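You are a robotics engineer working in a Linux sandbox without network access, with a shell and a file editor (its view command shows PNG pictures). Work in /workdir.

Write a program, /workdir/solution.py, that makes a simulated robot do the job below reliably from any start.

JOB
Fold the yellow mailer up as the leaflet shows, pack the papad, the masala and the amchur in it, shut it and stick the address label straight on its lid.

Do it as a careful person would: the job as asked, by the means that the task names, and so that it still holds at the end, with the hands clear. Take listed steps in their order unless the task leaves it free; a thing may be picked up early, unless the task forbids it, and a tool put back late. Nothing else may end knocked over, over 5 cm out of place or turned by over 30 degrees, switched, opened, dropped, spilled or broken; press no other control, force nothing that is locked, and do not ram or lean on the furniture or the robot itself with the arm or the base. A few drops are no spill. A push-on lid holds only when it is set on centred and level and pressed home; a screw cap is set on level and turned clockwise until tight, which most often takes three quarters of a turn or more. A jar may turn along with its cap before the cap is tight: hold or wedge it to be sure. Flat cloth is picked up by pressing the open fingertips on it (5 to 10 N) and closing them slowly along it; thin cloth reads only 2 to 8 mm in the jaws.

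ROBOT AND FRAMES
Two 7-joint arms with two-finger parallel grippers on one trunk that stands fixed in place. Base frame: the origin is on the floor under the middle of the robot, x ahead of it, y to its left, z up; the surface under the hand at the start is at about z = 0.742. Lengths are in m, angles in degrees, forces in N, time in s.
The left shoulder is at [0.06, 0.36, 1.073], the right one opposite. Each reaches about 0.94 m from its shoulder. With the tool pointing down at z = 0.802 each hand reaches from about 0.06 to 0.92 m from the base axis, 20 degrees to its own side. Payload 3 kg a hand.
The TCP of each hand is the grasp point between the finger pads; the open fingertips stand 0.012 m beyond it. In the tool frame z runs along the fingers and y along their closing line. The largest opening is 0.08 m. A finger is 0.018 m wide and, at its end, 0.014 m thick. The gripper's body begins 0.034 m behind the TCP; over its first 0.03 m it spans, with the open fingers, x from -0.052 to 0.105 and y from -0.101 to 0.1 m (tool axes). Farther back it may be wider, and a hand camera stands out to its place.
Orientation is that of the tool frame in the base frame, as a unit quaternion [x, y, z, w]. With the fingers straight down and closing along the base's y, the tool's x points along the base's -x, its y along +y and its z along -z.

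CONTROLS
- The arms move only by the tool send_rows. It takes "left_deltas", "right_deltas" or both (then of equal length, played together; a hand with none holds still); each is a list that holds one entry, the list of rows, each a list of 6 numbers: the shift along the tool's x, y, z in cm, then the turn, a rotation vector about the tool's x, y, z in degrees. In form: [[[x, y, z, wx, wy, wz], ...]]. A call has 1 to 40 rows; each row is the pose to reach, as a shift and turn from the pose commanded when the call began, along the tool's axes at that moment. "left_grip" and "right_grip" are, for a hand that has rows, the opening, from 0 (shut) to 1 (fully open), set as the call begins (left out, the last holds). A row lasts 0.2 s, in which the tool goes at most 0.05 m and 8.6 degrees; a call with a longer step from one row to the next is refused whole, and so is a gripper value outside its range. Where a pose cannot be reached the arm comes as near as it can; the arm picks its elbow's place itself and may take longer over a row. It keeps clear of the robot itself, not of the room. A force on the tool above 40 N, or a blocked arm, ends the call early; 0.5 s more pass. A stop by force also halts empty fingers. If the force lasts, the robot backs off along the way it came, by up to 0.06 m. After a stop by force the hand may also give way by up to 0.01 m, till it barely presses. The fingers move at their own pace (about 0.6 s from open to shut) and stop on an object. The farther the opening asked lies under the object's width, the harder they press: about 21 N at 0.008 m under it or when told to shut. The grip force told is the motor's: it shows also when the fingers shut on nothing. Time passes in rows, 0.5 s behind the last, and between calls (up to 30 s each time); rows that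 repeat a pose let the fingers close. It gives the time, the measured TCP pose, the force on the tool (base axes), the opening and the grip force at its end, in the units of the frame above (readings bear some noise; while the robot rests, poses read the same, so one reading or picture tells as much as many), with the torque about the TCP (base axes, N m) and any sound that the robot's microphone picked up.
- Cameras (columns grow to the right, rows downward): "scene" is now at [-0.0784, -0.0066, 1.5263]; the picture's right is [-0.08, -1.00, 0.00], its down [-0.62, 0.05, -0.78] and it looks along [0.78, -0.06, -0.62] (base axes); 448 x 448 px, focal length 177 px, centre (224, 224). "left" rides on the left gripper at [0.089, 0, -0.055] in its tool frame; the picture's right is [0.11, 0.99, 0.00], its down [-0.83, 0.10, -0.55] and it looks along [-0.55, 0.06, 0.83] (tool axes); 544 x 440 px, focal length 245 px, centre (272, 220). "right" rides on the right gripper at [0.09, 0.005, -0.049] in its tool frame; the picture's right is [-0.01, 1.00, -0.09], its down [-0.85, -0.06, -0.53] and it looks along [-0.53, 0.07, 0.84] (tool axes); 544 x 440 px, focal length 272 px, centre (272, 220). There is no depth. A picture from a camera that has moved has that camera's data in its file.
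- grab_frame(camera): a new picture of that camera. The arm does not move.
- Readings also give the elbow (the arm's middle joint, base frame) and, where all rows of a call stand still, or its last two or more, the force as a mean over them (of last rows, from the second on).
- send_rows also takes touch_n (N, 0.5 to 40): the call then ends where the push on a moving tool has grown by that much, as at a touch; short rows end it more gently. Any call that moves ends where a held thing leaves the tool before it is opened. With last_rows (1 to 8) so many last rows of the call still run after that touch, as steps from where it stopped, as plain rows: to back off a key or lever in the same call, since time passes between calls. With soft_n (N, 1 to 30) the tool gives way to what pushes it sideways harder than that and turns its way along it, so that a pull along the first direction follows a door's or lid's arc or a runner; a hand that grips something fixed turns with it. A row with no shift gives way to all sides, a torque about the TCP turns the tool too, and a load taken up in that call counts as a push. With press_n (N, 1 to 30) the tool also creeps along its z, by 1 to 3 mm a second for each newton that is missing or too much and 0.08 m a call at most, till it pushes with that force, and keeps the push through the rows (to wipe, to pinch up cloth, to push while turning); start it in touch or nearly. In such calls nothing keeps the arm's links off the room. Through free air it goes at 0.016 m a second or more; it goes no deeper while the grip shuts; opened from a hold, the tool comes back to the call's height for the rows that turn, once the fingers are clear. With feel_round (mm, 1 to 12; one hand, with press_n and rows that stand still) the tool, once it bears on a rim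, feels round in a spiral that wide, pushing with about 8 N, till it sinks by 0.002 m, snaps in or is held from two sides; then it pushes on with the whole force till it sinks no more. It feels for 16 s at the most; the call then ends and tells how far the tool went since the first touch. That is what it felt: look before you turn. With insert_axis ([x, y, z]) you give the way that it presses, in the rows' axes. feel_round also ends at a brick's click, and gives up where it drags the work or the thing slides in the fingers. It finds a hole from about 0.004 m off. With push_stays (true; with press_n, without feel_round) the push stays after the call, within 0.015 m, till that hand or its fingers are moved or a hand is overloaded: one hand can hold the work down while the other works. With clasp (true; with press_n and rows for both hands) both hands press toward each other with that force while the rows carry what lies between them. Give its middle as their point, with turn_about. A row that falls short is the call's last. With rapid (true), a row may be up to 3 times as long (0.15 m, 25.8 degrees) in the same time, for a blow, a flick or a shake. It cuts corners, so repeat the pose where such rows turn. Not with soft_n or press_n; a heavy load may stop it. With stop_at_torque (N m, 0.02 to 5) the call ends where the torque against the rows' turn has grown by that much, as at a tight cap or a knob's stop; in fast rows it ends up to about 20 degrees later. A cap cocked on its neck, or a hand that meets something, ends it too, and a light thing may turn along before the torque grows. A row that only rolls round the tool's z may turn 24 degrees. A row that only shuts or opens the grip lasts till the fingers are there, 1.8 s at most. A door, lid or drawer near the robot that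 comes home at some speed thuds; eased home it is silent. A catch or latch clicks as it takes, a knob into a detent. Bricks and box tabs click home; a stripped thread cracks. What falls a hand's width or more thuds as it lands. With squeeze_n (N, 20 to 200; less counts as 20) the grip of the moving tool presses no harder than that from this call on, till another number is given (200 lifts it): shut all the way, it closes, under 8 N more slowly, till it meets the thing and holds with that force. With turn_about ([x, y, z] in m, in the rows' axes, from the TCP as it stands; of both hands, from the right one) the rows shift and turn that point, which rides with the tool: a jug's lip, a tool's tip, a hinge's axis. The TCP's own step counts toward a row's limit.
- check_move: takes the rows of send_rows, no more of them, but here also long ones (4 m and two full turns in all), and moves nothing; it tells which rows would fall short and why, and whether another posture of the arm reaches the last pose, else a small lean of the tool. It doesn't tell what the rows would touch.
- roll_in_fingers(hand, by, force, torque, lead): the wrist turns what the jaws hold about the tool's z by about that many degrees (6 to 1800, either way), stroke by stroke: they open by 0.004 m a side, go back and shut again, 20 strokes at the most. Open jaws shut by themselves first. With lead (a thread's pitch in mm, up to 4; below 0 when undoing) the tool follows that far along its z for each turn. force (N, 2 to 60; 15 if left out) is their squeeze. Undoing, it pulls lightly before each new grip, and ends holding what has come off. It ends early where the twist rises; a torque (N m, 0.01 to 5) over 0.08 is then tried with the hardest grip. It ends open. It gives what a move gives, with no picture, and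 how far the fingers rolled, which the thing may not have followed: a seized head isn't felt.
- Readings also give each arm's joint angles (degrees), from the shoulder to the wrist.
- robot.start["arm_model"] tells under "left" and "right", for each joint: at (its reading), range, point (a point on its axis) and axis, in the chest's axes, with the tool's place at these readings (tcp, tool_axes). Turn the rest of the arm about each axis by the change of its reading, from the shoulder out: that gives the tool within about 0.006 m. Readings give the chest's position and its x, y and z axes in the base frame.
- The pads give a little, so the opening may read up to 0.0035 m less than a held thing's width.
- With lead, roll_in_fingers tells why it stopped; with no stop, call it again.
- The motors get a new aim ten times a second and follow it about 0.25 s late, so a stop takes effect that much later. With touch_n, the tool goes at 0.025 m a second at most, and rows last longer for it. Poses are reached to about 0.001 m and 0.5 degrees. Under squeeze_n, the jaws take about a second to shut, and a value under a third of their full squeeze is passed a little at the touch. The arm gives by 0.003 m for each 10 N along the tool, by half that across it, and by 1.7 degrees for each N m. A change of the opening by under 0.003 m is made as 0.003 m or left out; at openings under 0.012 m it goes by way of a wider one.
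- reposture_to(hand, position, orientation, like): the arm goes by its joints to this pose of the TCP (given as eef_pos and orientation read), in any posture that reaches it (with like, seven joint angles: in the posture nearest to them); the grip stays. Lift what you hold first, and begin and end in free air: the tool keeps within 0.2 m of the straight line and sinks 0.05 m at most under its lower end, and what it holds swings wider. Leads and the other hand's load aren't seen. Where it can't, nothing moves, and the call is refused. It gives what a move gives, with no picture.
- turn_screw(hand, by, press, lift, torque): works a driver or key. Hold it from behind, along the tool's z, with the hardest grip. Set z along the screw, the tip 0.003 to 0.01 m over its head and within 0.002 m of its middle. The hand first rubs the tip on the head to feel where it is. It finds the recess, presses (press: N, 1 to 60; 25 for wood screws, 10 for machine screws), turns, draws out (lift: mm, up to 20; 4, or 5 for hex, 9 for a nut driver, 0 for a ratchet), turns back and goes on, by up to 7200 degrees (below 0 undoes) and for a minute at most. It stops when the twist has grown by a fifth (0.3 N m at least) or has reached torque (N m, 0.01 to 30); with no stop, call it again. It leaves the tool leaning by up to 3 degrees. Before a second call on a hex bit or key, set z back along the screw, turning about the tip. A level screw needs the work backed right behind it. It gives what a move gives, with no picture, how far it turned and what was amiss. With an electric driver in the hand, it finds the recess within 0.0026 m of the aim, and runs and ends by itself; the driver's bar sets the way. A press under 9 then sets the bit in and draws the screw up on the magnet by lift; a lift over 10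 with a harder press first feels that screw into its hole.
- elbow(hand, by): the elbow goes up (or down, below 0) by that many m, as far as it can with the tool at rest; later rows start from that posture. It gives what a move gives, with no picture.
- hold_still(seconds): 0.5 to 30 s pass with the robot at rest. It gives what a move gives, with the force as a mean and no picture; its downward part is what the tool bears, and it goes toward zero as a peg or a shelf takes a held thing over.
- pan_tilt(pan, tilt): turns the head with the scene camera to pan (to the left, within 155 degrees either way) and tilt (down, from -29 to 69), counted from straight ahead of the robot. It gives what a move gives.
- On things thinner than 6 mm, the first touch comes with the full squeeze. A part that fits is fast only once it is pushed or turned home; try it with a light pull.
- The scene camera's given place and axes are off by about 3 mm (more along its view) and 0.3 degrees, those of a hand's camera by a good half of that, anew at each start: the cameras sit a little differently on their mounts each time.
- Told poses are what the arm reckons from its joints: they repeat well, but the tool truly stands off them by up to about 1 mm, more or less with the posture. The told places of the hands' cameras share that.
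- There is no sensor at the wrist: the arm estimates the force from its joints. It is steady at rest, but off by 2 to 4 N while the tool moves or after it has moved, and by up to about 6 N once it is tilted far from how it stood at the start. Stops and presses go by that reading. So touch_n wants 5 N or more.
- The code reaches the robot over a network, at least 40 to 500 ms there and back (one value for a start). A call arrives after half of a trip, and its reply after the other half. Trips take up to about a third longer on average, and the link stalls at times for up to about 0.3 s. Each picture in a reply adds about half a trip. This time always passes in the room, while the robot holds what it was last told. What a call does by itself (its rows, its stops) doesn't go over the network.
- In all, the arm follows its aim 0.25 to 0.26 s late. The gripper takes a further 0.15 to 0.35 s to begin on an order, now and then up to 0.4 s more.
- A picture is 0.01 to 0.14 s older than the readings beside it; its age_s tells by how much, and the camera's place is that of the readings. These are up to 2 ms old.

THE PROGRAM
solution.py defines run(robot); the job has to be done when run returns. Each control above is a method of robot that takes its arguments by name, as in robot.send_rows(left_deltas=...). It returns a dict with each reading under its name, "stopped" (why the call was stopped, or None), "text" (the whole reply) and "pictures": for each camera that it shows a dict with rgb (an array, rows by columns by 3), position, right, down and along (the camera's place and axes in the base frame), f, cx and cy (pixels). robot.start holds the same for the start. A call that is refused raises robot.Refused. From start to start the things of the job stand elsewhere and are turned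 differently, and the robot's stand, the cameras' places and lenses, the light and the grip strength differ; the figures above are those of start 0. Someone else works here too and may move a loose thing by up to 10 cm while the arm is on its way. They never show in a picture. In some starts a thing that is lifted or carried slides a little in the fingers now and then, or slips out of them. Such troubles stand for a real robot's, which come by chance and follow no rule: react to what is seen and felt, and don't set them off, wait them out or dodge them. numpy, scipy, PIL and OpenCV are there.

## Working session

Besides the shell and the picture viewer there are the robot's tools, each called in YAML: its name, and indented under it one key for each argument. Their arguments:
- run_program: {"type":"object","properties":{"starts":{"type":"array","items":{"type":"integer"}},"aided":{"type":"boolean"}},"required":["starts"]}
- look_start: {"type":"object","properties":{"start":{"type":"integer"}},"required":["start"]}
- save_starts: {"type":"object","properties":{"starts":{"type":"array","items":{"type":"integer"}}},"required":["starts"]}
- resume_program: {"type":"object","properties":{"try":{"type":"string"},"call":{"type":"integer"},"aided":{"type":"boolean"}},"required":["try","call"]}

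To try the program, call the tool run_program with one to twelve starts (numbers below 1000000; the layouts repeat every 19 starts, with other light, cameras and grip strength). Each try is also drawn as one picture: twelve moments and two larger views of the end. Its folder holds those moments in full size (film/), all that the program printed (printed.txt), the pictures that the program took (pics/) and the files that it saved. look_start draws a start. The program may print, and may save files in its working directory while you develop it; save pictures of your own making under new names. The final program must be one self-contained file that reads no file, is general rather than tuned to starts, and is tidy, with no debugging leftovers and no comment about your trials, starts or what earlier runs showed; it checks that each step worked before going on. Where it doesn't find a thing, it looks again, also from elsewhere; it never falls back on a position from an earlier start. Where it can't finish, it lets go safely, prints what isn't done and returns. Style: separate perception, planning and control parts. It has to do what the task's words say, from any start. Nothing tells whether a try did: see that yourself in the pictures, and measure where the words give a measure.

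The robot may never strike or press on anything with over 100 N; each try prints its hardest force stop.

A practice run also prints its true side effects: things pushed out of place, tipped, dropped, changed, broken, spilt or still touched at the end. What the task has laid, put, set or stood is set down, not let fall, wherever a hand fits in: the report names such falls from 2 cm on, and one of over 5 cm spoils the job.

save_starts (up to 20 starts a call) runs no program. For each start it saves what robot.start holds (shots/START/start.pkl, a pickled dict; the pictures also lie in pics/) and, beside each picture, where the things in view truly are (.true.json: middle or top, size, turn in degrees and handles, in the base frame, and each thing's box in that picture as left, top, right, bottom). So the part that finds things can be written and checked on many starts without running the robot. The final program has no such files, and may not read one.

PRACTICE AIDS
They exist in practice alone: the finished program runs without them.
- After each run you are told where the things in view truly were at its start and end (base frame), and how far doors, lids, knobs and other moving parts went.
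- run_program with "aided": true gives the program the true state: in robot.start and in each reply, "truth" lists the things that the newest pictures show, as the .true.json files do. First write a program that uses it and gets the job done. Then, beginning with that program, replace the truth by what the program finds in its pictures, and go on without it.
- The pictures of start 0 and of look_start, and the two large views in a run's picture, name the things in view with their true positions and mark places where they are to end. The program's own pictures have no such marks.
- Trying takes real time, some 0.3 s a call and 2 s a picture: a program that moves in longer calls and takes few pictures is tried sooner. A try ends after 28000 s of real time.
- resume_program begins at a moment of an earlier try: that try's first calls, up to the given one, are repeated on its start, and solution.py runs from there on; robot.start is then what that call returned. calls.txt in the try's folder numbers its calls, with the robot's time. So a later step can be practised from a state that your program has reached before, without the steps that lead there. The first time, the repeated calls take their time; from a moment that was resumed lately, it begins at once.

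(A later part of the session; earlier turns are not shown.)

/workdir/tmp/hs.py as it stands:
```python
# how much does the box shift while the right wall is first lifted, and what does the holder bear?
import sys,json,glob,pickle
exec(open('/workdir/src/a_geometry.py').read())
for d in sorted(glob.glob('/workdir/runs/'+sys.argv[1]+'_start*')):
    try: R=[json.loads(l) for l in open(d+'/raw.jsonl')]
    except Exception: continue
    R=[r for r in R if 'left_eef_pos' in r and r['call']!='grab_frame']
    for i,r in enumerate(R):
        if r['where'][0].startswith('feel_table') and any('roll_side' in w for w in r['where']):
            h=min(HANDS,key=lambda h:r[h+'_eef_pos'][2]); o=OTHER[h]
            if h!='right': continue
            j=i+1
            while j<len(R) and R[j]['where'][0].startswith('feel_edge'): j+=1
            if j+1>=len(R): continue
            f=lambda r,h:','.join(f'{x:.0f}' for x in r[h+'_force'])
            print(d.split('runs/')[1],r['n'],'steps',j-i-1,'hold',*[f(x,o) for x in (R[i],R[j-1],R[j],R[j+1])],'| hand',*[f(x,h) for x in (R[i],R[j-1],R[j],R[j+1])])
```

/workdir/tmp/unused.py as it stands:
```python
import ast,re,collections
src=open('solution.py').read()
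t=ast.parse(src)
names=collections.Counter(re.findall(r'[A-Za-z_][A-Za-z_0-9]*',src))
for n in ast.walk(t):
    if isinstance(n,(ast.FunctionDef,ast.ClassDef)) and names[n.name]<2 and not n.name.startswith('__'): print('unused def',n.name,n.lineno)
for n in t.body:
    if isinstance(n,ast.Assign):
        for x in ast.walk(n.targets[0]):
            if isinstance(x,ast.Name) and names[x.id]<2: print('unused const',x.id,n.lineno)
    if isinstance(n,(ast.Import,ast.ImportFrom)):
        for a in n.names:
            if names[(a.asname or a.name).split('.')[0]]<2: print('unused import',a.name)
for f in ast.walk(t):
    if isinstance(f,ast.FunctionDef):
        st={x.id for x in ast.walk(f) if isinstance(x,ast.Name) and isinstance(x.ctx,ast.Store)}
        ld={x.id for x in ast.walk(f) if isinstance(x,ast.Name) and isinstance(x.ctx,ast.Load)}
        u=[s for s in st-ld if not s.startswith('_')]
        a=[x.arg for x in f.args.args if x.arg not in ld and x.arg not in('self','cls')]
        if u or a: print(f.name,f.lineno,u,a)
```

run_program:
  starts: [131,150,169,188,207]
  aided: true

```text
start 131: the program ran to its end; ended at 1172 s after 585 calls; force stops 0; side effects: none; picture: runs/099_start131/film.png
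truly, at the start (base frame, m): yellow mailer middle [0.421, -0.297, 0.748], turned -85.0 degrees; papad middle [0.637, -0.011, 0.756], turned -112.0 degrees; yellow mailer inside top [0.426, -0.297, 0.749], turned -85.0 degrees; masala middle [0.548, -0.099, 0.757], turned 20.0 degrees; amchur middle [0.563, 0.06, 0.757], turned -123.0 degrees; address label middle [0.411, -0.587, 0.822], turned -130.0 degrees; yellow mailer left inner wall middle [0.405, -0.114, 0.748], turned to -0.0 degrees (shut 90.0, open 0.0); yellow mailer right front ear middle [0.349, -0.416, 0.748], turned to -0.0 degrees (shut 90.0, open 0.0); yellow mailer right outer wall middle [0.432, -0.417, 0.748], turned to -0.0 degrees (shut 90.0, open 0.0); yellow mailer right wall top middle [0.435, -0.449, 0.748], turned to -0.0 degrees (shut 90.0, open 0.0); yellow mailer left wall top middle [0.408, -0.145, 0.748], turned to -0.0 degrees (shut 90.0, open 0.0); yellow mailer right inner wall middle [0.437, -0.48, 0.748], turned to -0.0 degrees (shut 90.0, open 0.0); yellow mailer left back ear middle [0.494, -0.178, 0.748], turned to 0.0 degrees (shut 90.0, open 0.0); yellow mailer front wall middle [0.338, -0.305, 0.748], turned to 0.0 degrees (shut 90.0, open 0.0); yellow mailer left outer wall middle [0.411, -0.177, 0.748], turned to -0.0 degrees (shut 90.0, open 0.0); yellow mailer right back ear middle [0.513, -0.402, 0.748], turned to 0.0 degrees (shut 90.0, open 0.0)
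truly, at the end (base frame, m): address label middle [0.48, -0.049, 0.805], turned -82.0 degrees; yellow mailer left wall top middle [0.465, 0.061, 0.806], turned to 78.7 degrees (shut 90.0, open 0.0); yellow mailer right wall top middle [0.485, -0.115, 0.805], turned to 87.6 degrees (shut 90.0, open 0.0); yellow mailer left lid wing middle [0.467, 0.053, 0.782], turned to 90.5 degrees (shut 90.0, open 0.0); yellow mailer right lid wing middle [0.485, -0.107, 0.782], turned to 91.1 degrees (shut 90.0, open 0.0); yellow mailer left outer wall middle [0.465, 0.064, 0.777], turned to 89.6 degrees (shut 90.0, open 0.0); yellow mailer right outer wall middle [0.485, -0.119, 0.777], turned to 89.5 degrees (shut 90.0, open 0.0); yellow mailer left inner wall middle [0.465, 0.057, 0.779], turned to 100.4 degrees (shut 90.0, open 0.0); yellow mailer right inner wall middle [0.485, -0.112, 0.778], turned to 91.7 degrees (shut 90.0, open 0.0); yellow mailer lid middle [0.475, -0.027, 0.803], turned to 91.4 degrees (shut 90.0, open 0.0); yellow mailer front wall middle [0.42, -0.034, 0.776], turned to 89.3 degrees (shut 90.0, open 0.0); yellow mailer tuck flap middle [0.423, -0.033, 0.775], turned to 88.2 degrees (shut 90.0, open 0.0); yellow mailer back wall middle [0.529, -0.021, 0.777], turned to 91.1 degrees (shut 90.0, open 0.0); mailer leaflet middle [0.828, -0.325, 0.879], turned -105.0 degrees
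truly, parts that move: yellow mailer left inner wall turns from 90 (shut) to 0 (open) degrees: -0 at the start, -0 to 130.9 on the way, 100.4 at the end; yellow mailer right front ear turns from 90 (shut) to 0 (open) degrees: -0 at the start, -11.2 to 138.2 on the way, 89.5 at the end; yellow mailer right outer wall turns from 90 (shut) to 0 (open) degrees: -0 at the start, -0.9 to 90.5 on the way, 89.5 at the end; yellow mailer right wall top turns from 90 (shut) to 0 (open) degrees: -0 at the start, -0.2 to 88.4 on the way, 87.6 at the end; yellow mailer left wall top turns from 90 (shut) to 0 (open) degrees: -0 at the start, -0.1 to 79.7 on the way, 78.7 at the end; yellow mailer right inner wall turns from 90 (shut) to 0 (open) degrees: -0 at the start, -0 to 129.3 on the way, 91.7 at the end; yellow mailer left back ear turns from 90 (shut) to 0 (open) degrees: 0 at the start, -6.5 to 136.4 on the way, 89.5 at the end; yellow mailer front wall turns from 90 (shut) to 0 (open) degrees: 0 at the start, 0 to 140.1 on the way, 89.3 at the end

start 150: the program ran to its end; ended at 1163 s after 579 calls; force stops 0; side effects: none; picture: runs/099_start150/film.png
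truly, at the start (base frame, m): yellow mailer middle [0.421, -0.297, 0.748], turned -85.0 degrees; papad middle [0.637, -0.011, 0.756], turned -112.0 degrees; yellow mailer inside top [0.426, -0.297, 0.749], turned -85.0 degrees; masala middle [0.548, -0.099, 0.757], turned 20.0 degrees; amchur middle [0.563, 0.06, 0.757], turned -123.0 degrees; address label middle [0.411, -0.587, 0.822], turned -130.0 degrees; label feeder middle [0.446, -0.617, 0.784], turned -130.0 degrees; yellow mailer right inner wall middle [0.437, -0.48, 0.748], turned to -0.0 degrees (shut 90.0, open 0.0); yellow mailer right wall top middle [0.435, -0.449, 0.748], turned to -0.0 degrees (shut 90.0, open 0.0); yellow mailer right outer wall middle [0.432, -0.417, 0.748], turned to -0.0 degrees (shut 90.0, open 0.0); yellow mailer right back ear middle [0.513, -0.402, 0.748], turned to 0.0 degrees (shut 90.0, open 0.0); yellow mailer right front ear middle [0.349, -0.416, 0.748], turned to -0.0 degrees (shut 90.0, open 0.0); yellow mailer right lid wing middle [0.596, -0.384, 0.748], turned to 0.0 degrees (shut 90.0, open 0.0); yellow mailer left inner wall middle [0.405, -0.114, 0.748], turned to -0.0 degrees (shut 90.0, open 0.0); yellow mailer back wall middle [0.505, -0.29, 0.748], turned to -0.0 degrees (shut 90.0, open 0.0); yellow mailer left back ear middle [0.494, -0.178, 0.748], turned to 0.0 degrees (shut 90.0, open 0.0)
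truly, at the end (base frame, m): address label middle [0.477, -0.052, 0.805], turned -85.0 degrees; yellow mailer right wall top middle [0.483, -0.119, 0.805], turned to 93.5 degrees (shut 90.0, open 0.0); yellow mailer left wall top middle [0.466, 0.058, 0.806], turned to 80.3 degrees (shut 90.0, open 0.0); yellow mailer right lid wing middle [0.483, -0.11, 0.782], turned to 92.4 degrees (shut 90.0, open 0.0); yellow mailer right outer wall middle [0.483, -0.122, 0.777], turned to 89.5 degrees (shut 90.0, open 0.0); yellow mailer left lid wing middle [0.468, 0.049, 0.782], turned to 92.2 degrees (shut 90.0, open 0.0); yellow mailer left outer wall middle [0.466, 0.061, 0.777], turned to 89.6 degrees (shut 90.0, open 0.0); yellow mailer left inner wall middle [0.467, 0.054, 0.779], turned to 98.9 degrees (shut 90.0, open 0.0); yellow mailer right inner wall middle [0.482, -0.115, 0.777], turned to 85.8 degrees (shut 90.0, open 0.0); yellow mailer lid middle [0.475, -0.031, 0.803], turned to 91.5 degrees (shut 90.0, open 0.0); yellow mailer front wall middle [0.419, -0.036, 0.776], turned to 89.4 degrees (shut 90.0, open 0.0); yellow mailer tuck flap middle [0.422, -0.035, 0.775], turned to 88.0 degrees (shut 90.0, open 0.0); yellow mailer back wall middle [0.529, -0.025, 0.777], turned to 91.0 degrees (shut 90.0, open 0.0); mailer leaflet middle [0.826, -0.324, 0.879], turned -105.0 degrees
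truly, parts that move: yellow mailer right inner wall turns from 90 (shut) to 0 (open) degrees: -0 at the start, -0 to 134 on the way, 85.8 at the end; yellow mailer right wall top turns from 90 (shut) to 0 (open) degrees: -0 at the start, -0.2 to 95 on the way, 93.5 at the end; yellow mailer right outer wall turns from 90 (shut) to 0 (open) degrees: -0 at the start, -0.9 to 90.5 on the way, 89.5 at the end; yellow mailer right back ear turns from 90 (shut) to 0 (open) degrees: 0 at the start, -6.8 to 138.2 on the way, 89.5 at the end; yellow mailer right front ear turns from 90 (shut) to 0 (open) degrees: -0 at the start, -11.5 to 140.2 on the way, 89.5 at the end; yellow mailer right lid wing turns from 90 (shut) to 0 (open) degrees: 0 at the start, 0 to 155.5 on the way, 92.4 at the end; yellow mailer left inner wall turns from 90 (shut) to 0 (open) degrees: -0 at the start, -0 to 129.8 on the way, 98.9 at the end; yellow mailer back wall turns from 90 (shut) to 0 (open) degrees: -0 at the start, -0 to 91.3 on the way, 91 at the end

start 169: the program ran to its end; ended at 1128 s after 600 calls; force stops 0; side effects: none; picture: runs/099_start169/film.png
truly, at the start (base frame, m): yellow mailer middle [0.421, -0.297, 0.748], turned -85.0 degrees; papad middle [0.637, -0.011, 0.756], turned -112.0 degrees; yellow mailer inside top [0.426, -0.297, 0.749], turned -85.0 degrees; masala middle [0.548, -0.099, 0.757], turned 20.0 degrees; amchur middle [0.563, 0.06, 0.757], turned -123.0 degrees; address label middle [0.411, -0.587, 0.822], turned -130.0 degrees; label feeder middle [0.446, -0.617, 0.784], turned -130.0 degrees; yellow mailer right inner wall middle [0.437, -0.48, 0.748], turned to -0.0 degrees (shut 90.0, open 0.0); yellow mailer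 right wall top middle [0.435, -0.449, 0.748], turned to -0.0 degrees (shut 90.0, open 0.0); yellow mailer left inner wall middle [0.405, -0.114, 0.748], turned to -0.0 degrees (shut 90.0, open 0.0); yellow mailer right outer wall middle [0.432, -0.417, 0.748], turned to -0.0 degrees (shut 90.0, open 0.0); yellow mailer left wall top middle [0.408, -0.145, 0.748], turned to -0.0 degrees (shut 90.0, open 0.0); yellow mailer left back ear middle [0.494, -0.178, 0.748], turned to 0.0 degrees (shut 90.0, open 0.0); yellow mailer right front ear middle [0.349, -0.416, 0.748], turned to -0.0 degrees (shut 90.0, open 0.0); yellow mailer right back ear middle [0.513, -0.402, 0.748], turned to 0.0 degrees (shut 90.0, open 0.0); yellow mailer left outer wall middle [0.411, -0.177, 0.748], turned to -0.0 degrees (shut 90.0, open 0.0)
truly, at the end (base frame, m): address label middle [0.5, -0.098, 0.805], turned -80.0 degrees; yellow mailer right wall top middle [0.51, -0.164, 0.805], turned to 93.8 degrees (shut 90.0, open 0.0); yellow mailer left wall top middle [0.482, 0.011, 0.806], turned to 79.1 degrees (shut 90.0, open 0.0); yellow mailer right lid wing middle [0.51, -0.155, 0.782], turned to 92.2 degrees (shut 90.0, open 0.0); yellow mailer right outer wall middle [0.511, -0.167, 0.777], turned to 89.5 degrees (shut 90.0, open 0.0); yellow mailer right inner wall middle [0.509, -0.16, 0.777], turned to 85.5 degrees (shut 90.0, open 0.0); yellow mailer left lid wing middle [0.484, 0.003, 0.782], turned to 90.9 degrees (shut 90.0, open 0.0); yellow mailer left outer wall middle [0.481, 0.014, 0.777], turned to 89.6 degrees (shut 90.0, open 0.0); yellow mailer left inner wall middle [0.483, 0.007, 0.779], turned to 100.0 degrees (shut 90.0, open 0.0); yellow mailer lid middle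 [0.497, -0.076, 0.803], turned to 91.5 degrees (shut 90.0, open 0.0); yellow mailer front wall middle [0.441, -0.085, 0.776], turned to 89.4 degrees (shut 90.0, open 0.0); yellow mailer tuck flap middle [0.444, -0.085, 0.775], turned to 88.1 degrees (shut 90.0, open 0.0); yellow mailer back wall middle [0.55, -0.068, 0.777], turned to 91.0 degrees (shut 90.0, open 0.0); mailer leaflet middle [0.809, -0.316, 0.879], turned -100.0 degrees; label feeder middle [0.445, -0.616, 0.784], turned -130.0 degrees
truly, parts that move: yellow mailer right inner wall turns from 90 (shut) to 0 (open) degrees: -0 at the start, -0 to 109.1 on the way, 85.5 at the end; yellow mailer right wall top turns from 90 (shut) to 0 (open) degrees: -0 at the start, -0.2 to 98.5 on the way, 93.8 at the end; yellow mailer left inner wall turns from 90 (shut) to 0 (open) degrees: -0 at the start, -0 to 131.5 on the way, 100 at the end; yellow mailer right outer wall turns from 90 (shut) to 0 (open) degrees: -0 at the start, -1.1 to 90.4 on the way, 89.5 at the end; yellow mailer left wall top turns from 90 (shut) to 0 (open) degrees: -0 at the start, -0.1 to 79.4 on the way, 79.1 at the end; yellow mailer left back ear turns from 90 (shut) to 0 (open) degrees: 0 at the start, -6.8 to 138.5 on the way, 89.5 at the end; yellow mailer right front ear turns from 90 (shut) to 0 (open) degrees: -0 at the start, -12.9 to 138.8 on the way, 89.5 at the end; yellow mailer right back ear turns from 90 (shut) to 0 (open) degrees: 0 at the start, -6.8 to 136.8 on the way, 89.5 at the end

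start 188: the program ran to its end; ended at 1137 s after 577 calls; force stops 0; side effects: none; picture: runs/099_start188/film.png
truly, at the start (base frame, m): yellow mailer middle [0.421, -0.297, 0.748], turned -85.0 degrees; papad middle [0.637, -0.011, 0.756], turned -112.0 degrees; yellow mailer inside top [0.426, -0.297, 0.749], turned -85.0 degrees; masala middle [0.548, -0.099, 0.757], turned 20.0 degrees; amchur middle [0.563, 0.06, 0.757], turned -123.0 degrees; address label middle [0.411, -0.587, 0.822], turned -130.0 degrees; label feeder middle [0.446, -0.617, 0.784], turned -130.0 degrees; yellow mailer right inner wall middle [0.437, -0.48, 0.748], turned to -0.0 degrees (shut 90.0, open 0.0); yellow mailer right wall top middle [0.435, -0.449, 0.748], turned to -0.0 degrees (shut 90.0, open 0.0); yellow mailer right outer wall middle [0.432, -0.417, 0.748], turned to -0.0 degrees (shut 90.0, open 0.0); yellow mailer right back ear middle [0.513, -0.402, 0.748], turned to 0.0 degrees (shut 90.0, open 0.0); yellow mailer right front ear middle [0.349, -0.416, 0.748], turned to -0.0 degrees (shut 90.0, open 0.0); yellow mailer right lid wing middle [0.596, -0.384, 0.748], turned to 0.0 degrees (shut 90.0, open 0.0); yellow mailer back wall middle [0.505, -0.29, 0.748], turned to -0.0 degrees (shut 90.0, open 0.0); yellow mailer left lid wing middle [0.579, -0.182, 0.748], turned to 0.0 degrees (shut 90.0, open 0.0); yellow mailer front wall middle [0.338, -0.305, 0.748], turned to 0.0 degrees (shut 90.0, open 0.0)
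truly, at the end (base frame, m): address label middle [0.471, -0.04, 0.805], turned -79.0 degrees; yellow mailer left wall top middle [0.448, 0.069, 0.806], turned to 78.8 degrees (shut 90.0, open 0.0); yellow mailer right wall top middle [0.482, -0.105, 0.805], turned to 90.2 degrees (shut 90.0, open 0.0); yellow mailer left lid wing middle [0.451, 0.061, 0.782], turned to 90.8 degrees (shut 90.0, open 0.0); yellow mailer left outer wall middle [0.448, 0.072, 0.777], turned to 89.6 degrees (shut 90.0, open 0.0); yellow mailer left inner wall middle [0.449, 0.066, 0.779], turned to 100.3 degrees (shut 90.0, open 0.0); yellow mailer right lid wing middle [0.482, -0.096, 0.782], turned to 90.7 degrees (shut 90.0, open 0.0); yellow mailer right outer wall middle [0.483, -0.108, 0.777], turned to 89.5 degrees (shut 90.0, open 0.0); yellow mailer right inner wall middle [0.482, -0.101, 0.777], turned to 89.1 degrees (shut 90.0, open 0.0); yellow mailer lid middle [0.466, -0.018, 0.803], turned to 91.5 degrees (shut 90.0, open 0.0); yellow mailer front wall middle [0.411, -0.028, 0.776], turned to 89.4 degrees (shut 90.0, open 0.0); yellow mailer tuck flap middle [0.414, -0.028, 0.775], turned to 88.0 degrees (shut 90.0, open 0.0); yellow mailer back wall middle [0.519, -0.007, 0.777], turned to 91.0 degrees (shut 90.0, open 0.0); mailer leaflet middle [0.809, -0.316, 0.879], turned -100.0 degrees
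truly, parts that move: yellow mailer right inner wall turns from 90 (shut) to 0 (open) degrees: -0 at the start, -0 to 124.5 on the way, 89.1 at the end; yellow mailer right wall top turns from 90 (shut) to 0 (open) degrees: -0 at the start, -0.3 to 90.8 on the way, 90.2 at the end; yellow mailer right outer wall turns from 90 (shut) to 0 (open) degrees: -0 at the start, -0.8 to 90.5 on the way, 89.5 at the end; yellow mailer right back ear turns from 90 (shut) to 0 (open) degrees: 0 at the start, -6.8 to 137.5 on the way, 89.5 at the end; yellow mailer right front ear turns from 90 (shut) to 0 (open) degrees: -0 at the start, -12.1 to 138.1 on the way, 89.5 at the end; yellow mailer right lid wing turns from 90 (shut) to 0 (open) degrees: 0 at the start, 0 to 152.7 on the way, 90.7 at the end; yellow mailer back wall turns from 90 (shut) to 0 (open) degrees: -0 at the start, -0 to 91.3 on the way, 91 at the end; yellow mailer left lid wing turns from 90 (shut) to 0 (open) degrees: 0 at the start, -1.5 to 153.2 on the way, 90.8 at the end

start 207: the program ran to its end; ended at 1174 s after 578 calls; force stops 0; side effects: none; picture: runs/099_start207/film.png
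truly, at the start (base frame, m): yellow mailer middle [0.421, -0.297, 0.748], turned -85.0 degrees; papad middle [0.637, -0.011, 0.756], turned -112.0 degrees; yellow mailer inside top [0.426, -0.297, 0.749], turned -85.0 degrees; masala middle [0.548, -0.099, 0.757], turned 20.0 degrees; amchur middle [0.563, 0.06, 0.757], turned -123.0 degrees; address label middle [0.411, -0.587, 0.822], turned -130.0 degrees; label feeder middle [0.446, -0.617, 0.784], turned -130.0 degrees; yellow mailer left lid wing middle [0.579, -0.182, 0.748], turned to 0.0 degrees (shut 90.0, open 0.0); yellow mailer left back ear middle [0.494, -0.178, 0.748], turned to 0.0 degrees (shut 90.0, open 0.0); yellow mailer left inner wall middle [0.405, -0.114, 0.748], turned to -0.0 degrees (shut 90.0, open 0.0); yellow mailer right inner wall middle [0.437, -0.48, 0.748], turned to -0.0 degrees (shut 90.0, open 0.0); yellow mailer left wall top middle [0.408, -0.145, 0.748], turned to -0.0 degrees (shut 90.0, open 0.0); yellow mailer right wall top middle [0.435, -0.449, 0.748], turned to -0.0 degrees (shut 90.0, open 0.0); yellow mailer left outer wall middle [0.411, -0.177, 0.748], turned to -0.0 degrees (shut 90.0, open 0.0); yellow mailer right outer wall middle [0.432, -0.417, 0.748], turned to -0.0 degrees (shut 90.0, open 0.0); yellow mailer right front ear middle [0.349, -0.416, 0.748], turned to -0.0 degrees (shut 90.0, open 0.0)
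truly, at the end (base frame, m): address label middle [0.481, -0.046, 0.805], turned -84.0 degrees; yellow mailer left wall top middle [0.469, 0.063, 0.805], turned to 87.9 degrees (shut 90.0, open 0.0); yellow mailer right wall top middle [0.487, -0.113, 0.805], turned to 93.4 degrees (shut 90.0, open 0.0); yellow mailer right lid wing middle [0.488, -0.104, 0.782], turned to 91.9 degrees (shut 90.0, open 0.0); yellow mailer left lid wing middle [0.471, 0.054, 0.782], turned to 90.9 degrees (shut 90.0, open 0.0); yellow mailer right outer wall middle [0.488, -0.117, 0.777], turned to 89.5 degrees (shut 90.0, open 0.0); yellow mailer left outer wall middle [0.469, 0.066, 0.777], turned to 89.5 degrees (shut 90.0, open 0.0); yellow mailer left inner wall middle [0.47, 0.059, 0.778], turned to 91.4 degrees (shut 90.0, open 0.0); yellow mailer right inner wall middle [0.487, -0.11, 0.777], turned to 85.9 degrees (shut 90.0, open 0.0); yellow mailer lid middle [0.479, -0.025, 0.803], turned to 91.5 degrees (shut 90.0, open 0.0); yellow mailer front wall middle [0.423, -0.031, 0.776], turned to 89.4 degrees (shut 90.0, open 0.0); yellow mailer tuck flap middle [0.426, -0.031, 0.775], turned to 88.1 degrees (shut 90.0, open 0.0); yellow mailer back wall middle [0.533, -0.02, 0.777], turned to 91.0 degrees (shut 90.0, open 0.0); mailer leaflet middle [0.826, -0.324, 0.879], turned -105.0 degrees
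truly, parts that move: yellow mailer left lid wing turns from 90 (shut) to 0 (open) degrees: 0 at the start, -1.4 to 153.5 on the way, 90.9 at the end; yellow mailer left back ear turns from 90 (shut) to 0 (open) degrees: 0 at the start, -6.7 to 134.9 on the way, 89.5 at the end; yellow mailer left inner wall turns from 90 (shut) to 0 (open) degrees: -0 at the start, -0 to 129.6 on the way, 91.4 at the end; yellow mailer right inner wall turns from 90 (shut) to 0 (open) degrees: -0 at the start, -0 to 131.4 on the way, 85.9 at the end; yellow mailer left wall top turns from 90 (shut) to 0 (open) degrees: -0 at the start, -0.2 to 88 on the way, 87.9 at the end; yellow mailer right wall top turns from 90 (shut) to 0 (open) degrees: -0 at the start, -0.2 to 94.9 on the way, 93.4 at the end; yellow mailer left outer wall turns from 90 (shut) to 0 (open) degrees: -0 at the start, -0 to 90.6 on the way, 89.5 at the end; yellow mailer right outer wall turns from 90 (shut) to 0 (open) degrees: -0 at the start, -0.8 to 90.5 on the way, 89.5 at the end
```

```bash
cd /workdir && cat src/[a-z]_*.py > solution.py && cmp solution.py tmp/solution_098.py && echo restored; python3 tmp/hs.py 099
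```

```text
restored
099_start131 323 steps 2 hold -2,3,20 -3,4,21 -3,2,21 -4,2,21 | hand -2,-1,9 3,-7,-1 1,-2,-0 -0,-1,1
099_start150 306 steps 2 hold -4,2,21 -4,2,21 -5,3,21 -6,3,21 | hand -3,-2,9 0,-10,3 -0,-4,1 -2,-3,0
099_start169 308 steps 2 hold -2,3,20 -2,3,20 -2,3,20 -3,3,20 | hand -1,-2,8 3,-8,1 1,-3,2 1,-2,3
099_start188 319 steps 2 hold -3,4,20 -4,4,20 -2,4,19 -3,4,18 | hand -1,-2,9 3,-8,-1 0,-4,0 -1,-3,-0
099_start207 308 steps 1 hold -0,1,22 -0,1,22 -1,2,23 -1,1,22 | hand -2,-3,7 -1,-3,-0 2,-3,0 2,-2,-0
```

```bash
cd /workdir && cmp solution.py tmp/solution_098.py && echo same_as_098 && cat src/[a-z]_*.py | cmp - solution.py && echo same_as_src; wc -l solution.py; python3 -m py_compile solution.py && echo compiles; grep -nE "open\(|pickle|np\.load|imread|imwrite|truth|\.save\(|json" solution.py | head; echo ---; grep -nE "^import|^from" solution.py; echo ---; grep -niE "#.*(start [0-9]|trial|run [0-9]|earlier run|debug|todo)" solution.py | head; echo ---; grep -n "print(" solution.py; python3 tmp/unused.py | tail -5
```

```text
same_as_098
same_as_src
2268 solution.py
compiles
---
6:import contextlib
7:import copy
8:import itertools
9:import math
10:import re
11:from dataclasses import dataclass, field, replace
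12:from functools import partial
14:import cv2
15:import numpy as np
16:from scipy.spatial import KDTree
17:from scipy.spatial.distance import cdist
18:from scipy.spatial.transform import Rotation
---
---
2223:                print(f'While trying to {title}: {error}')
2263:        print('The mailer is folded, packed, shut and labelled.')
2268:        print('Not done:', '; '.join(title for title, *_ in steps))
unused def run 2256
blank_edge 458 [] ['view']
any_edge 510 [] ['view']
label_edge 651 [] ['view']
```

```bash
cd /workdir && ls; ls -d */*09[89]* 2>/dev/null | head -30; cat dev/ends.py | head -40
```

```text
__pycache__
dev
pics
runs
shots
solution.py
src
src_bak_072
src_bak_080
src_bak_082
src_bak_090
src_bak_096
src_bak_098
start0
tmp
runs/098_start126
runs/098_start131
runs/098_start135
runs/098_start136
runs/098_start137
runs/098_start138
runs/098_start139
runs/098_start140
runs/098_start141
runs/098_start142
runs/098_start143
runs/098_start144
runs/099_start131
runs/099_start150
runs/099_start169
runs/099_start188
runs/099_start207
shots/1098
tmp/solution_098.py
import sys,glob,os
from PIL import Image,ImageDraw
ds=sorted(glob.glob(f'/workdir/runs/{sys.argv[1]}_start*'),key=lambda d:int(d.split('start')[-1]))
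im=Image.new('RGB',(408*4,330*((len(ds)+3)//4)))
for i,d in enumerate(ds):
    f=sorted(glob.glob(d+'/pics/*_right.png'),key=lambda f:int(os.path.basename(f).split('_')[0]))[-1]
    p=Image.open(f).convert('RGB').crop((136,60,440,306)).resize((408,330),Image.LANCZOS)
    ImageDraw.Draw(p).text((4,4),d.split('start')[-1],fill=(0,255,0))
    im.paste(p,(408*(i%4),330*(i//4)))
im.save('/workdir/tmp/a.png')
```

run_program:
  starts: [145,146,147,148,149,226,151,152,153,154]

```text
start 145: the program ran to its end; ended at 1146 s after 522 calls; force stops 0; side effects: none; picture: runs/100_start145/film.png
truly, at the start (base frame, m): yellow mailer middle [0.499, 0.002, 0.74], turned -89.0 degrees; papad middle [0.479, 0.264, 0.748], turned 58.0 degrees; yellow mailer inside top [0.503, 0.002, 0.742], turned -89.0 degrees; masala middle [0.614, 0.383, 0.749], turned -118.0 degrees; amchur middle [0.48, 0.42, 0.749], turned 93.0 degrees; address label middle [0.695, -0.302, 0.814], turned -103.0 degrees; yellow mailer right lid wing middle [0.657, -0.097, 0.74], turned to 0.0 degrees (shut 90.0, open 0.0); yellow mailer right back ear middle [0.579, -0.11, 0.74], turned to 0.0 degrees (shut 90.0, open 0.0); label feeder middle [0.739, -0.312, 0.776], turned -103.0 degrees; yellow mailer right inner wall middle [0.504, -0.18, 0.74], turned to 0.0 degrees (shut 90.0, open 0.0); yellow mailer right wall top middle [0.503, -0.15, 0.74], turned to -0.0 degrees (shut 90.0, open 0.0); yellow mailer right outer wall middle [0.502, -0.12, 0.74], turned to -0.0 degrees (shut 90.0, open 0.0); yellow mailer lid middle [0.654, 0.006, 0.74], turned to -0.0 degrees (shut 90.0, open 0.0); yellow mailer tuck flap middle [0.727, 0.008, 0.74], turned to -0.0 degrees (shut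 90.0, open 0.0); yellow mailer back wall middle [0.578, 0.004, 0.74], turned to -0.0 degrees (shut 90.0, open 0.0); yellow mailer left inner wall middle [0.495, 0.183, 0.74], turned to -0.0 degrees (shut 90.0, open 0.0)
truly, at the end (base frame, m): address label middle [0.485, -0.055, 0.793], turned -78.0 degrees; yellow mailer left wall top middle [0.461, 0.057, 0.795], turned to 81.4 degrees (shut 90.0, open 0.0); yellow mailer right wall top middle [0.497, -0.123, 0.794], turned to 82.6 degrees (shut 90.0, open 0.0); yellow mailer left lid wing middle [0.463, 0.049, 0.772], turned to 89.6 degrees (shut 90.0, open 0.0); yellow mailer left outer wall middle [0.46, 0.06, 0.767], turned to 89.5 degrees (shut 90.0, open 0.0); yellow mailer left inner wall middle [0.461, 0.053, 0.769], turned to 97.7 degrees (shut 90.0, open 0.0); yellow mailer right lid wing middle [0.497, -0.115, 0.772], turned to 88.9 degrees (shut 90.0, open 0.0); yellow mailer right outer wall middle [0.498, -0.126, 0.767], turned to 89.5 degrees (shut 90.0, open 0.0); yellow mailer right inner wall middle [0.496, -0.119, 0.769], turned to 96.6 degrees (shut 90.0, open 0.0); yellow mailer lid middle [0.479, -0.033, 0.792], turned to 91.5 degrees (shut 90.0, open 0.0); yellow mailer front wall middle [0.428, -0.043, 0.767], turned to 89.3 degrees (shut 90.0, open 0.0); yellow mailer tuck flap middle [0.431, -0.043, 0.766], turned to 88.0 degrees (shut 90.0, open 0.0); yellow mailer back wall middle [0.529, -0.023, 0.767], turned to 91.2 degrees (shut 90.0, open 0.0); label feeder middle [0.739, -0.312, 0.776], turned -103.0 degrees
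truly, parts that move: yellow mailer right lid wing turns from 90 (shut) to 0 (open) degrees: 0 at the start, 0 to 151 on the way, 88.9 at the end; yellow mailer right back ear turns from 90 (shut) to 0 (open) degrees: 0 at the start, -6.7 to 136.7 on the way, 89.4 at the end; yellow mailer right inner wall turns from 90 (shut) to 0 (open) degrees: 0 at the start, -0.1 to 110.1 on the way, 96.6 at the end; yellow mailer right wall top turns from 90 (shut) to 0 (open) degrees: -0 at the start, -0.2 to 82.6 on the way, 82.6 at the end; yellow mailer right outer wall turns from 90 (shut) to 0 (open) degrees: -0 at the start, -1.3 to 90.5 on the way, 89.5 at the end; yellow mailer lid turns from 90 (shut) to 0 (open) degrees: -0 at the start, -1 to 91.5 on the way, 91.5 at the end; yellow mailer tuck flap turns from 90 (shut) to 0 (open) degrees: -0 at the start, -0 to 127 on the way, 88 at the end; yellow mailer back wall turns from 90 (shut) to 0 (open) degrees: -0 at the start, -0 to 91.4 on the way, 91.2 at the end
The mailer is folded, packed, shut and labelled.

start 146: the program ran to its end; ended at 1172 s after 655 calls; force stops 0; side effects: none; picture: runs/100_start146/film.png
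truly, at the start (base frame, m): yellow mailer middle [0.721, -0.013, 0.733], turned 64.0 degrees; papad middle [0.802, 0.337, 0.741], turned 59.0 degrees; yellow mailer inside top [0.717, -0.012, 0.735], turned 64.0 degrees; masala middle [0.71, 0.343, 0.742], turned -147.0 degrees; amchur middle [0.718, 0.251, 0.742], turned -22.0 degrees; address label middle [0.636, -0.282, 0.807], turned -111.0 degrees; label feeder middle [0.678, -0.298, 0.769], turned -111.0 degrees; yellow mailer left wall top middle [0.659, -0.143, 0.733], turned to -0.0 degrees (shut 90.0, open 0.0); yellow mailer left inner wall middle [0.646, -0.17, 0.733], turned to 0.0 degrees (shut 90.0, open 0.0); yellow mailer left outer wall middle [0.672, -0.116, 0.733], turned to -0.0 degrees (shut 90.0, open 0.0); yellow mailer left front ear middle [0.746, -0.142, 0.733], turned to -0.0 degrees (shut 90.0, open 0.0); yellow mailer left back ear middle [0.605, -0.074, 0.733], turned to 0.0 degrees (shut 90.0, open 0.0); yellow mailer front wall middle [0.793, -0.048, 0.733], turned to 0.0 degrees (shut 90.0, open 0.0); yellow mailer back wall middle [0.649, 0.021, 0.733], turned to -0.0 degrees (shut 90.0, open 0.0); yellow mailer left lid wing middle [0.537, -0.03, 0.733], turned to 0.0 degrees (shut 90.0, open 0.0); yellow mailer right lid wing middle [0.618, 0.14, 0.733], turned to 0.0 degrees (shut 90.0, open 0.0)
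truly, at the end (base frame, m): address label middle [0.715, 0.085, 0.787], turned -79.0 degrees; yellow mailer left wall top middle [0.696, 0.185, 0.789], turned to 80.3 degrees (shut 90.0, open 0.0); yellow mailer right wall top middle [0.727, 0.023, 0.788], turned to 83.9 degrees (shut 90.0, open 0.0); yellow mailer left lid wing middle [0.699, 0.177, 0.766], turned to 88.9 degrees (shut 90.0, open 0.0); yellow mailer right lid wing middle [0.726, 0.031, 0.766], turned to 89.2 degrees (shut 90.0, open 0.0); yellow mailer left outer wall middle [0.695, 0.188, 0.761], turned to 89.6 degrees (shut 90.0, open 0.0); yellow mailer right outer wall middle [0.727, 0.02, 0.761], turned to 89.5 degrees (shut 90.0, open 0.0); yellow mailer left inner wall middle [0.696, 0.181, 0.763], turned to 98.9 degrees (shut 90.0, open 0.0); yellow mailer right inner wall middle [0.726, 0.027, 0.762], turned to 95.3 degrees (shut 90.0, open 0.0); yellow mailer lid middle [0.712, 0.104, 0.786], turned to 91.5 degrees (shut 90.0, open 0.0); yellow mailer front wall middle [0.659, 0.094, 0.76], turned to 89.4 degrees (shut 90.0, open 0.0); yellow mailer tuck flap middle [0.662, 0.095, 0.76], turned to 88.0 degrees (shut 90.0, open 0.0); yellow mailer back wall middle [0.762, 0.114, 0.761], turned to 90.9 degrees (shut 90.0, open 0.0); label feeder middle [0.678, -0.298, 0.769], turned -111.0 degrees; mailer leaflet middle [1.093, -0.07, 0.864], turned -95.0 degrees
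truly, parts that move: yellow mailer left wall top turns from 90 (shut) to 0 (open) degrees: -0 at the start, -0.1 to 80.5 on the way, 80.3 at the end; yellow mailer left inner wall turns from 90 (shut) to 0 (open) degrees: 0 at the start, 0 to 129.7 on the way, 98.9 at the end; yellow mailer left outer wall turns from 90 (shut) to 0 (open) degrees: -0 at the start, -0 to 90.6 on the way, 89.6 at the end; yellow mailer left front ear turns from 90 (shut) to 0 (open) degrees: -0 at the start, -11 to 138.7 on the way, 89.5 at the end; yellow mailer left back ear turns from 90 (shut) to 0 (open) degrees: 0 at the start, -6.9 to 134.5 on the way, 89.5 at the end; yellow mailer front wall turns from 90 (shut) to 0 (open) degrees: 0 at the start, 0 to 139.9 on the way, 89.4 at the end; yellow mailer back wall turns from 90 (shut) to 0 (open) degrees: -0 at the start, -0 to 91.4 on the way, 90.9 at the end; yellow mailer left lid wing turns from 90 (shut) to 0 (open) degrees: 0 at the start, -1.4 to 148.2 on the way, 88.9 at the end
While trying to pack the masala: stopped in row 6 (left hand): the held thing left the tool; the commanded pose is now the measured one
While trying to pack the amchur: stopped in row 7 (left hand): the held thing left the tool; the commanded pose is now the measured one
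The mailer is folded, packed, shut and labelled.

start 147: the program ran to its end; ended at 1142 s after 532 calls; force stops 0; side effects: none; picture: runs/100_start147/film.png
truly, at the start (base frame, m): yellow mailer middle [0.519, 0.13, 0.75], turned -119.0 degrees; papad middle [0.534, 0.441, 0.757], turned -22.0 degrees; yellow mailer inside top [0.523, 0.128, 0.752], turned -119.0 degrees; masala middle [0.685, 0.381, 0.759], turned 148.0 degrees; amchur middle [0.445, 0.396, 0.758], turned -7.0 degrees; address label middle [0.748, -0.248, 0.824], turned -48.0 degrees; label feeder middle [0.782, -0.218, 0.786], turned -48.0 degrees; yellow mailer right lid wing middle [0.614, -0.039, 0.75], turned to 0.0 degrees (shut 90.0, open 0.0); yellow mailer tuck flap middle [0.731, 0.012, 0.75], turned to -0.0 degrees (shut 90.0, open 0.0); yellow mailer lid middle [0.663, 0.05, 0.75], turned to -0.0 degrees (shut 90.0, open 0.0); yellow mailer right back ear middle [0.536, -0.006, 0.75], turned to 0.0 degrees (shut 90.0, open 0.0); yellow mailer back wall middle [0.592, 0.089, 0.75], turned to -0.0 degrees (shut 90.0, open 0.0); yellow mailer left front ear middle [0.501, 0.266, 0.75], turned to -0.0 degrees (shut 90.0, open 0.0); yellow mailer right wall top middle [0.444, -0.005, 0.75], turned to -0.0 degrees (shut 90.0, open 0.0); yellow mailer right outer wall middle [0.46, 0.025, 0.75], turned to -0.0 degrees (shut 90.0, open 0.0); yellow mailer left inner wall middle [0.61, 0.293, 0.75], turned to -0.0 degrees (shut 90.0, open 0.0)
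truly, at the end (base frame, m): address label middle [0.531, -0.053, 0.81], turned -79.0 degrees; yellow mailer right wall top middle [0.54, -0.118, 0.811], turned to 86.2 degrees (shut 90.0, open 0.0); yellow mailer left wall top middle [0.508, 0.054, 0.811], turned to 86.2 degrees (shut 90.0, open 0.0); yellow mailer right lid wing middle [0.539, -0.109, 0.786], turned to 92.2 degrees (shut 90.0, open 0.0); yellow mailer right outer wall middle [0.54, -0.121, 0.781], turned to 89.5 degrees (shut 90.0, open 0.0); yellow mailer left lid wing middle [0.511, 0.045, 0.786], turned to 92.0 degrees (shut 90.0, open 0.0); yellow mailer left outer wall middle [0.507, 0.057, 0.781], turned to 89.5 degrees (shut 90.0, open 0.0); yellow mailer right inner wall middle [0.539, -0.114, 0.782], turned to 93.1 degrees (shut 90.0, open 0.0); yellow mailer left inner wall middle [0.509, 0.05, 0.782], turned to 93.1 degrees (shut 90.0, open 0.0); yellow mailer lid middle [0.524, -0.032, 0.808], turned to 91.5 degrees (shut 90.0, open 0.0); yellow mailer front wall middle [0.471, -0.042, 0.78], turned to 89.4 degrees (shut 90.0, open 0.0); yellow mailer tuck flap middle [0.474, -0.041, 0.78], turned to 88.1 degrees (shut 90.0, open 0.0); yellow mailer back wall middle [0.575, -0.023, 0.781], turned to 91.0 degrees (shut 90.0, open 0.0); label feeder middle [0.782, -0.218, 0.786], turned -48.0 degrees
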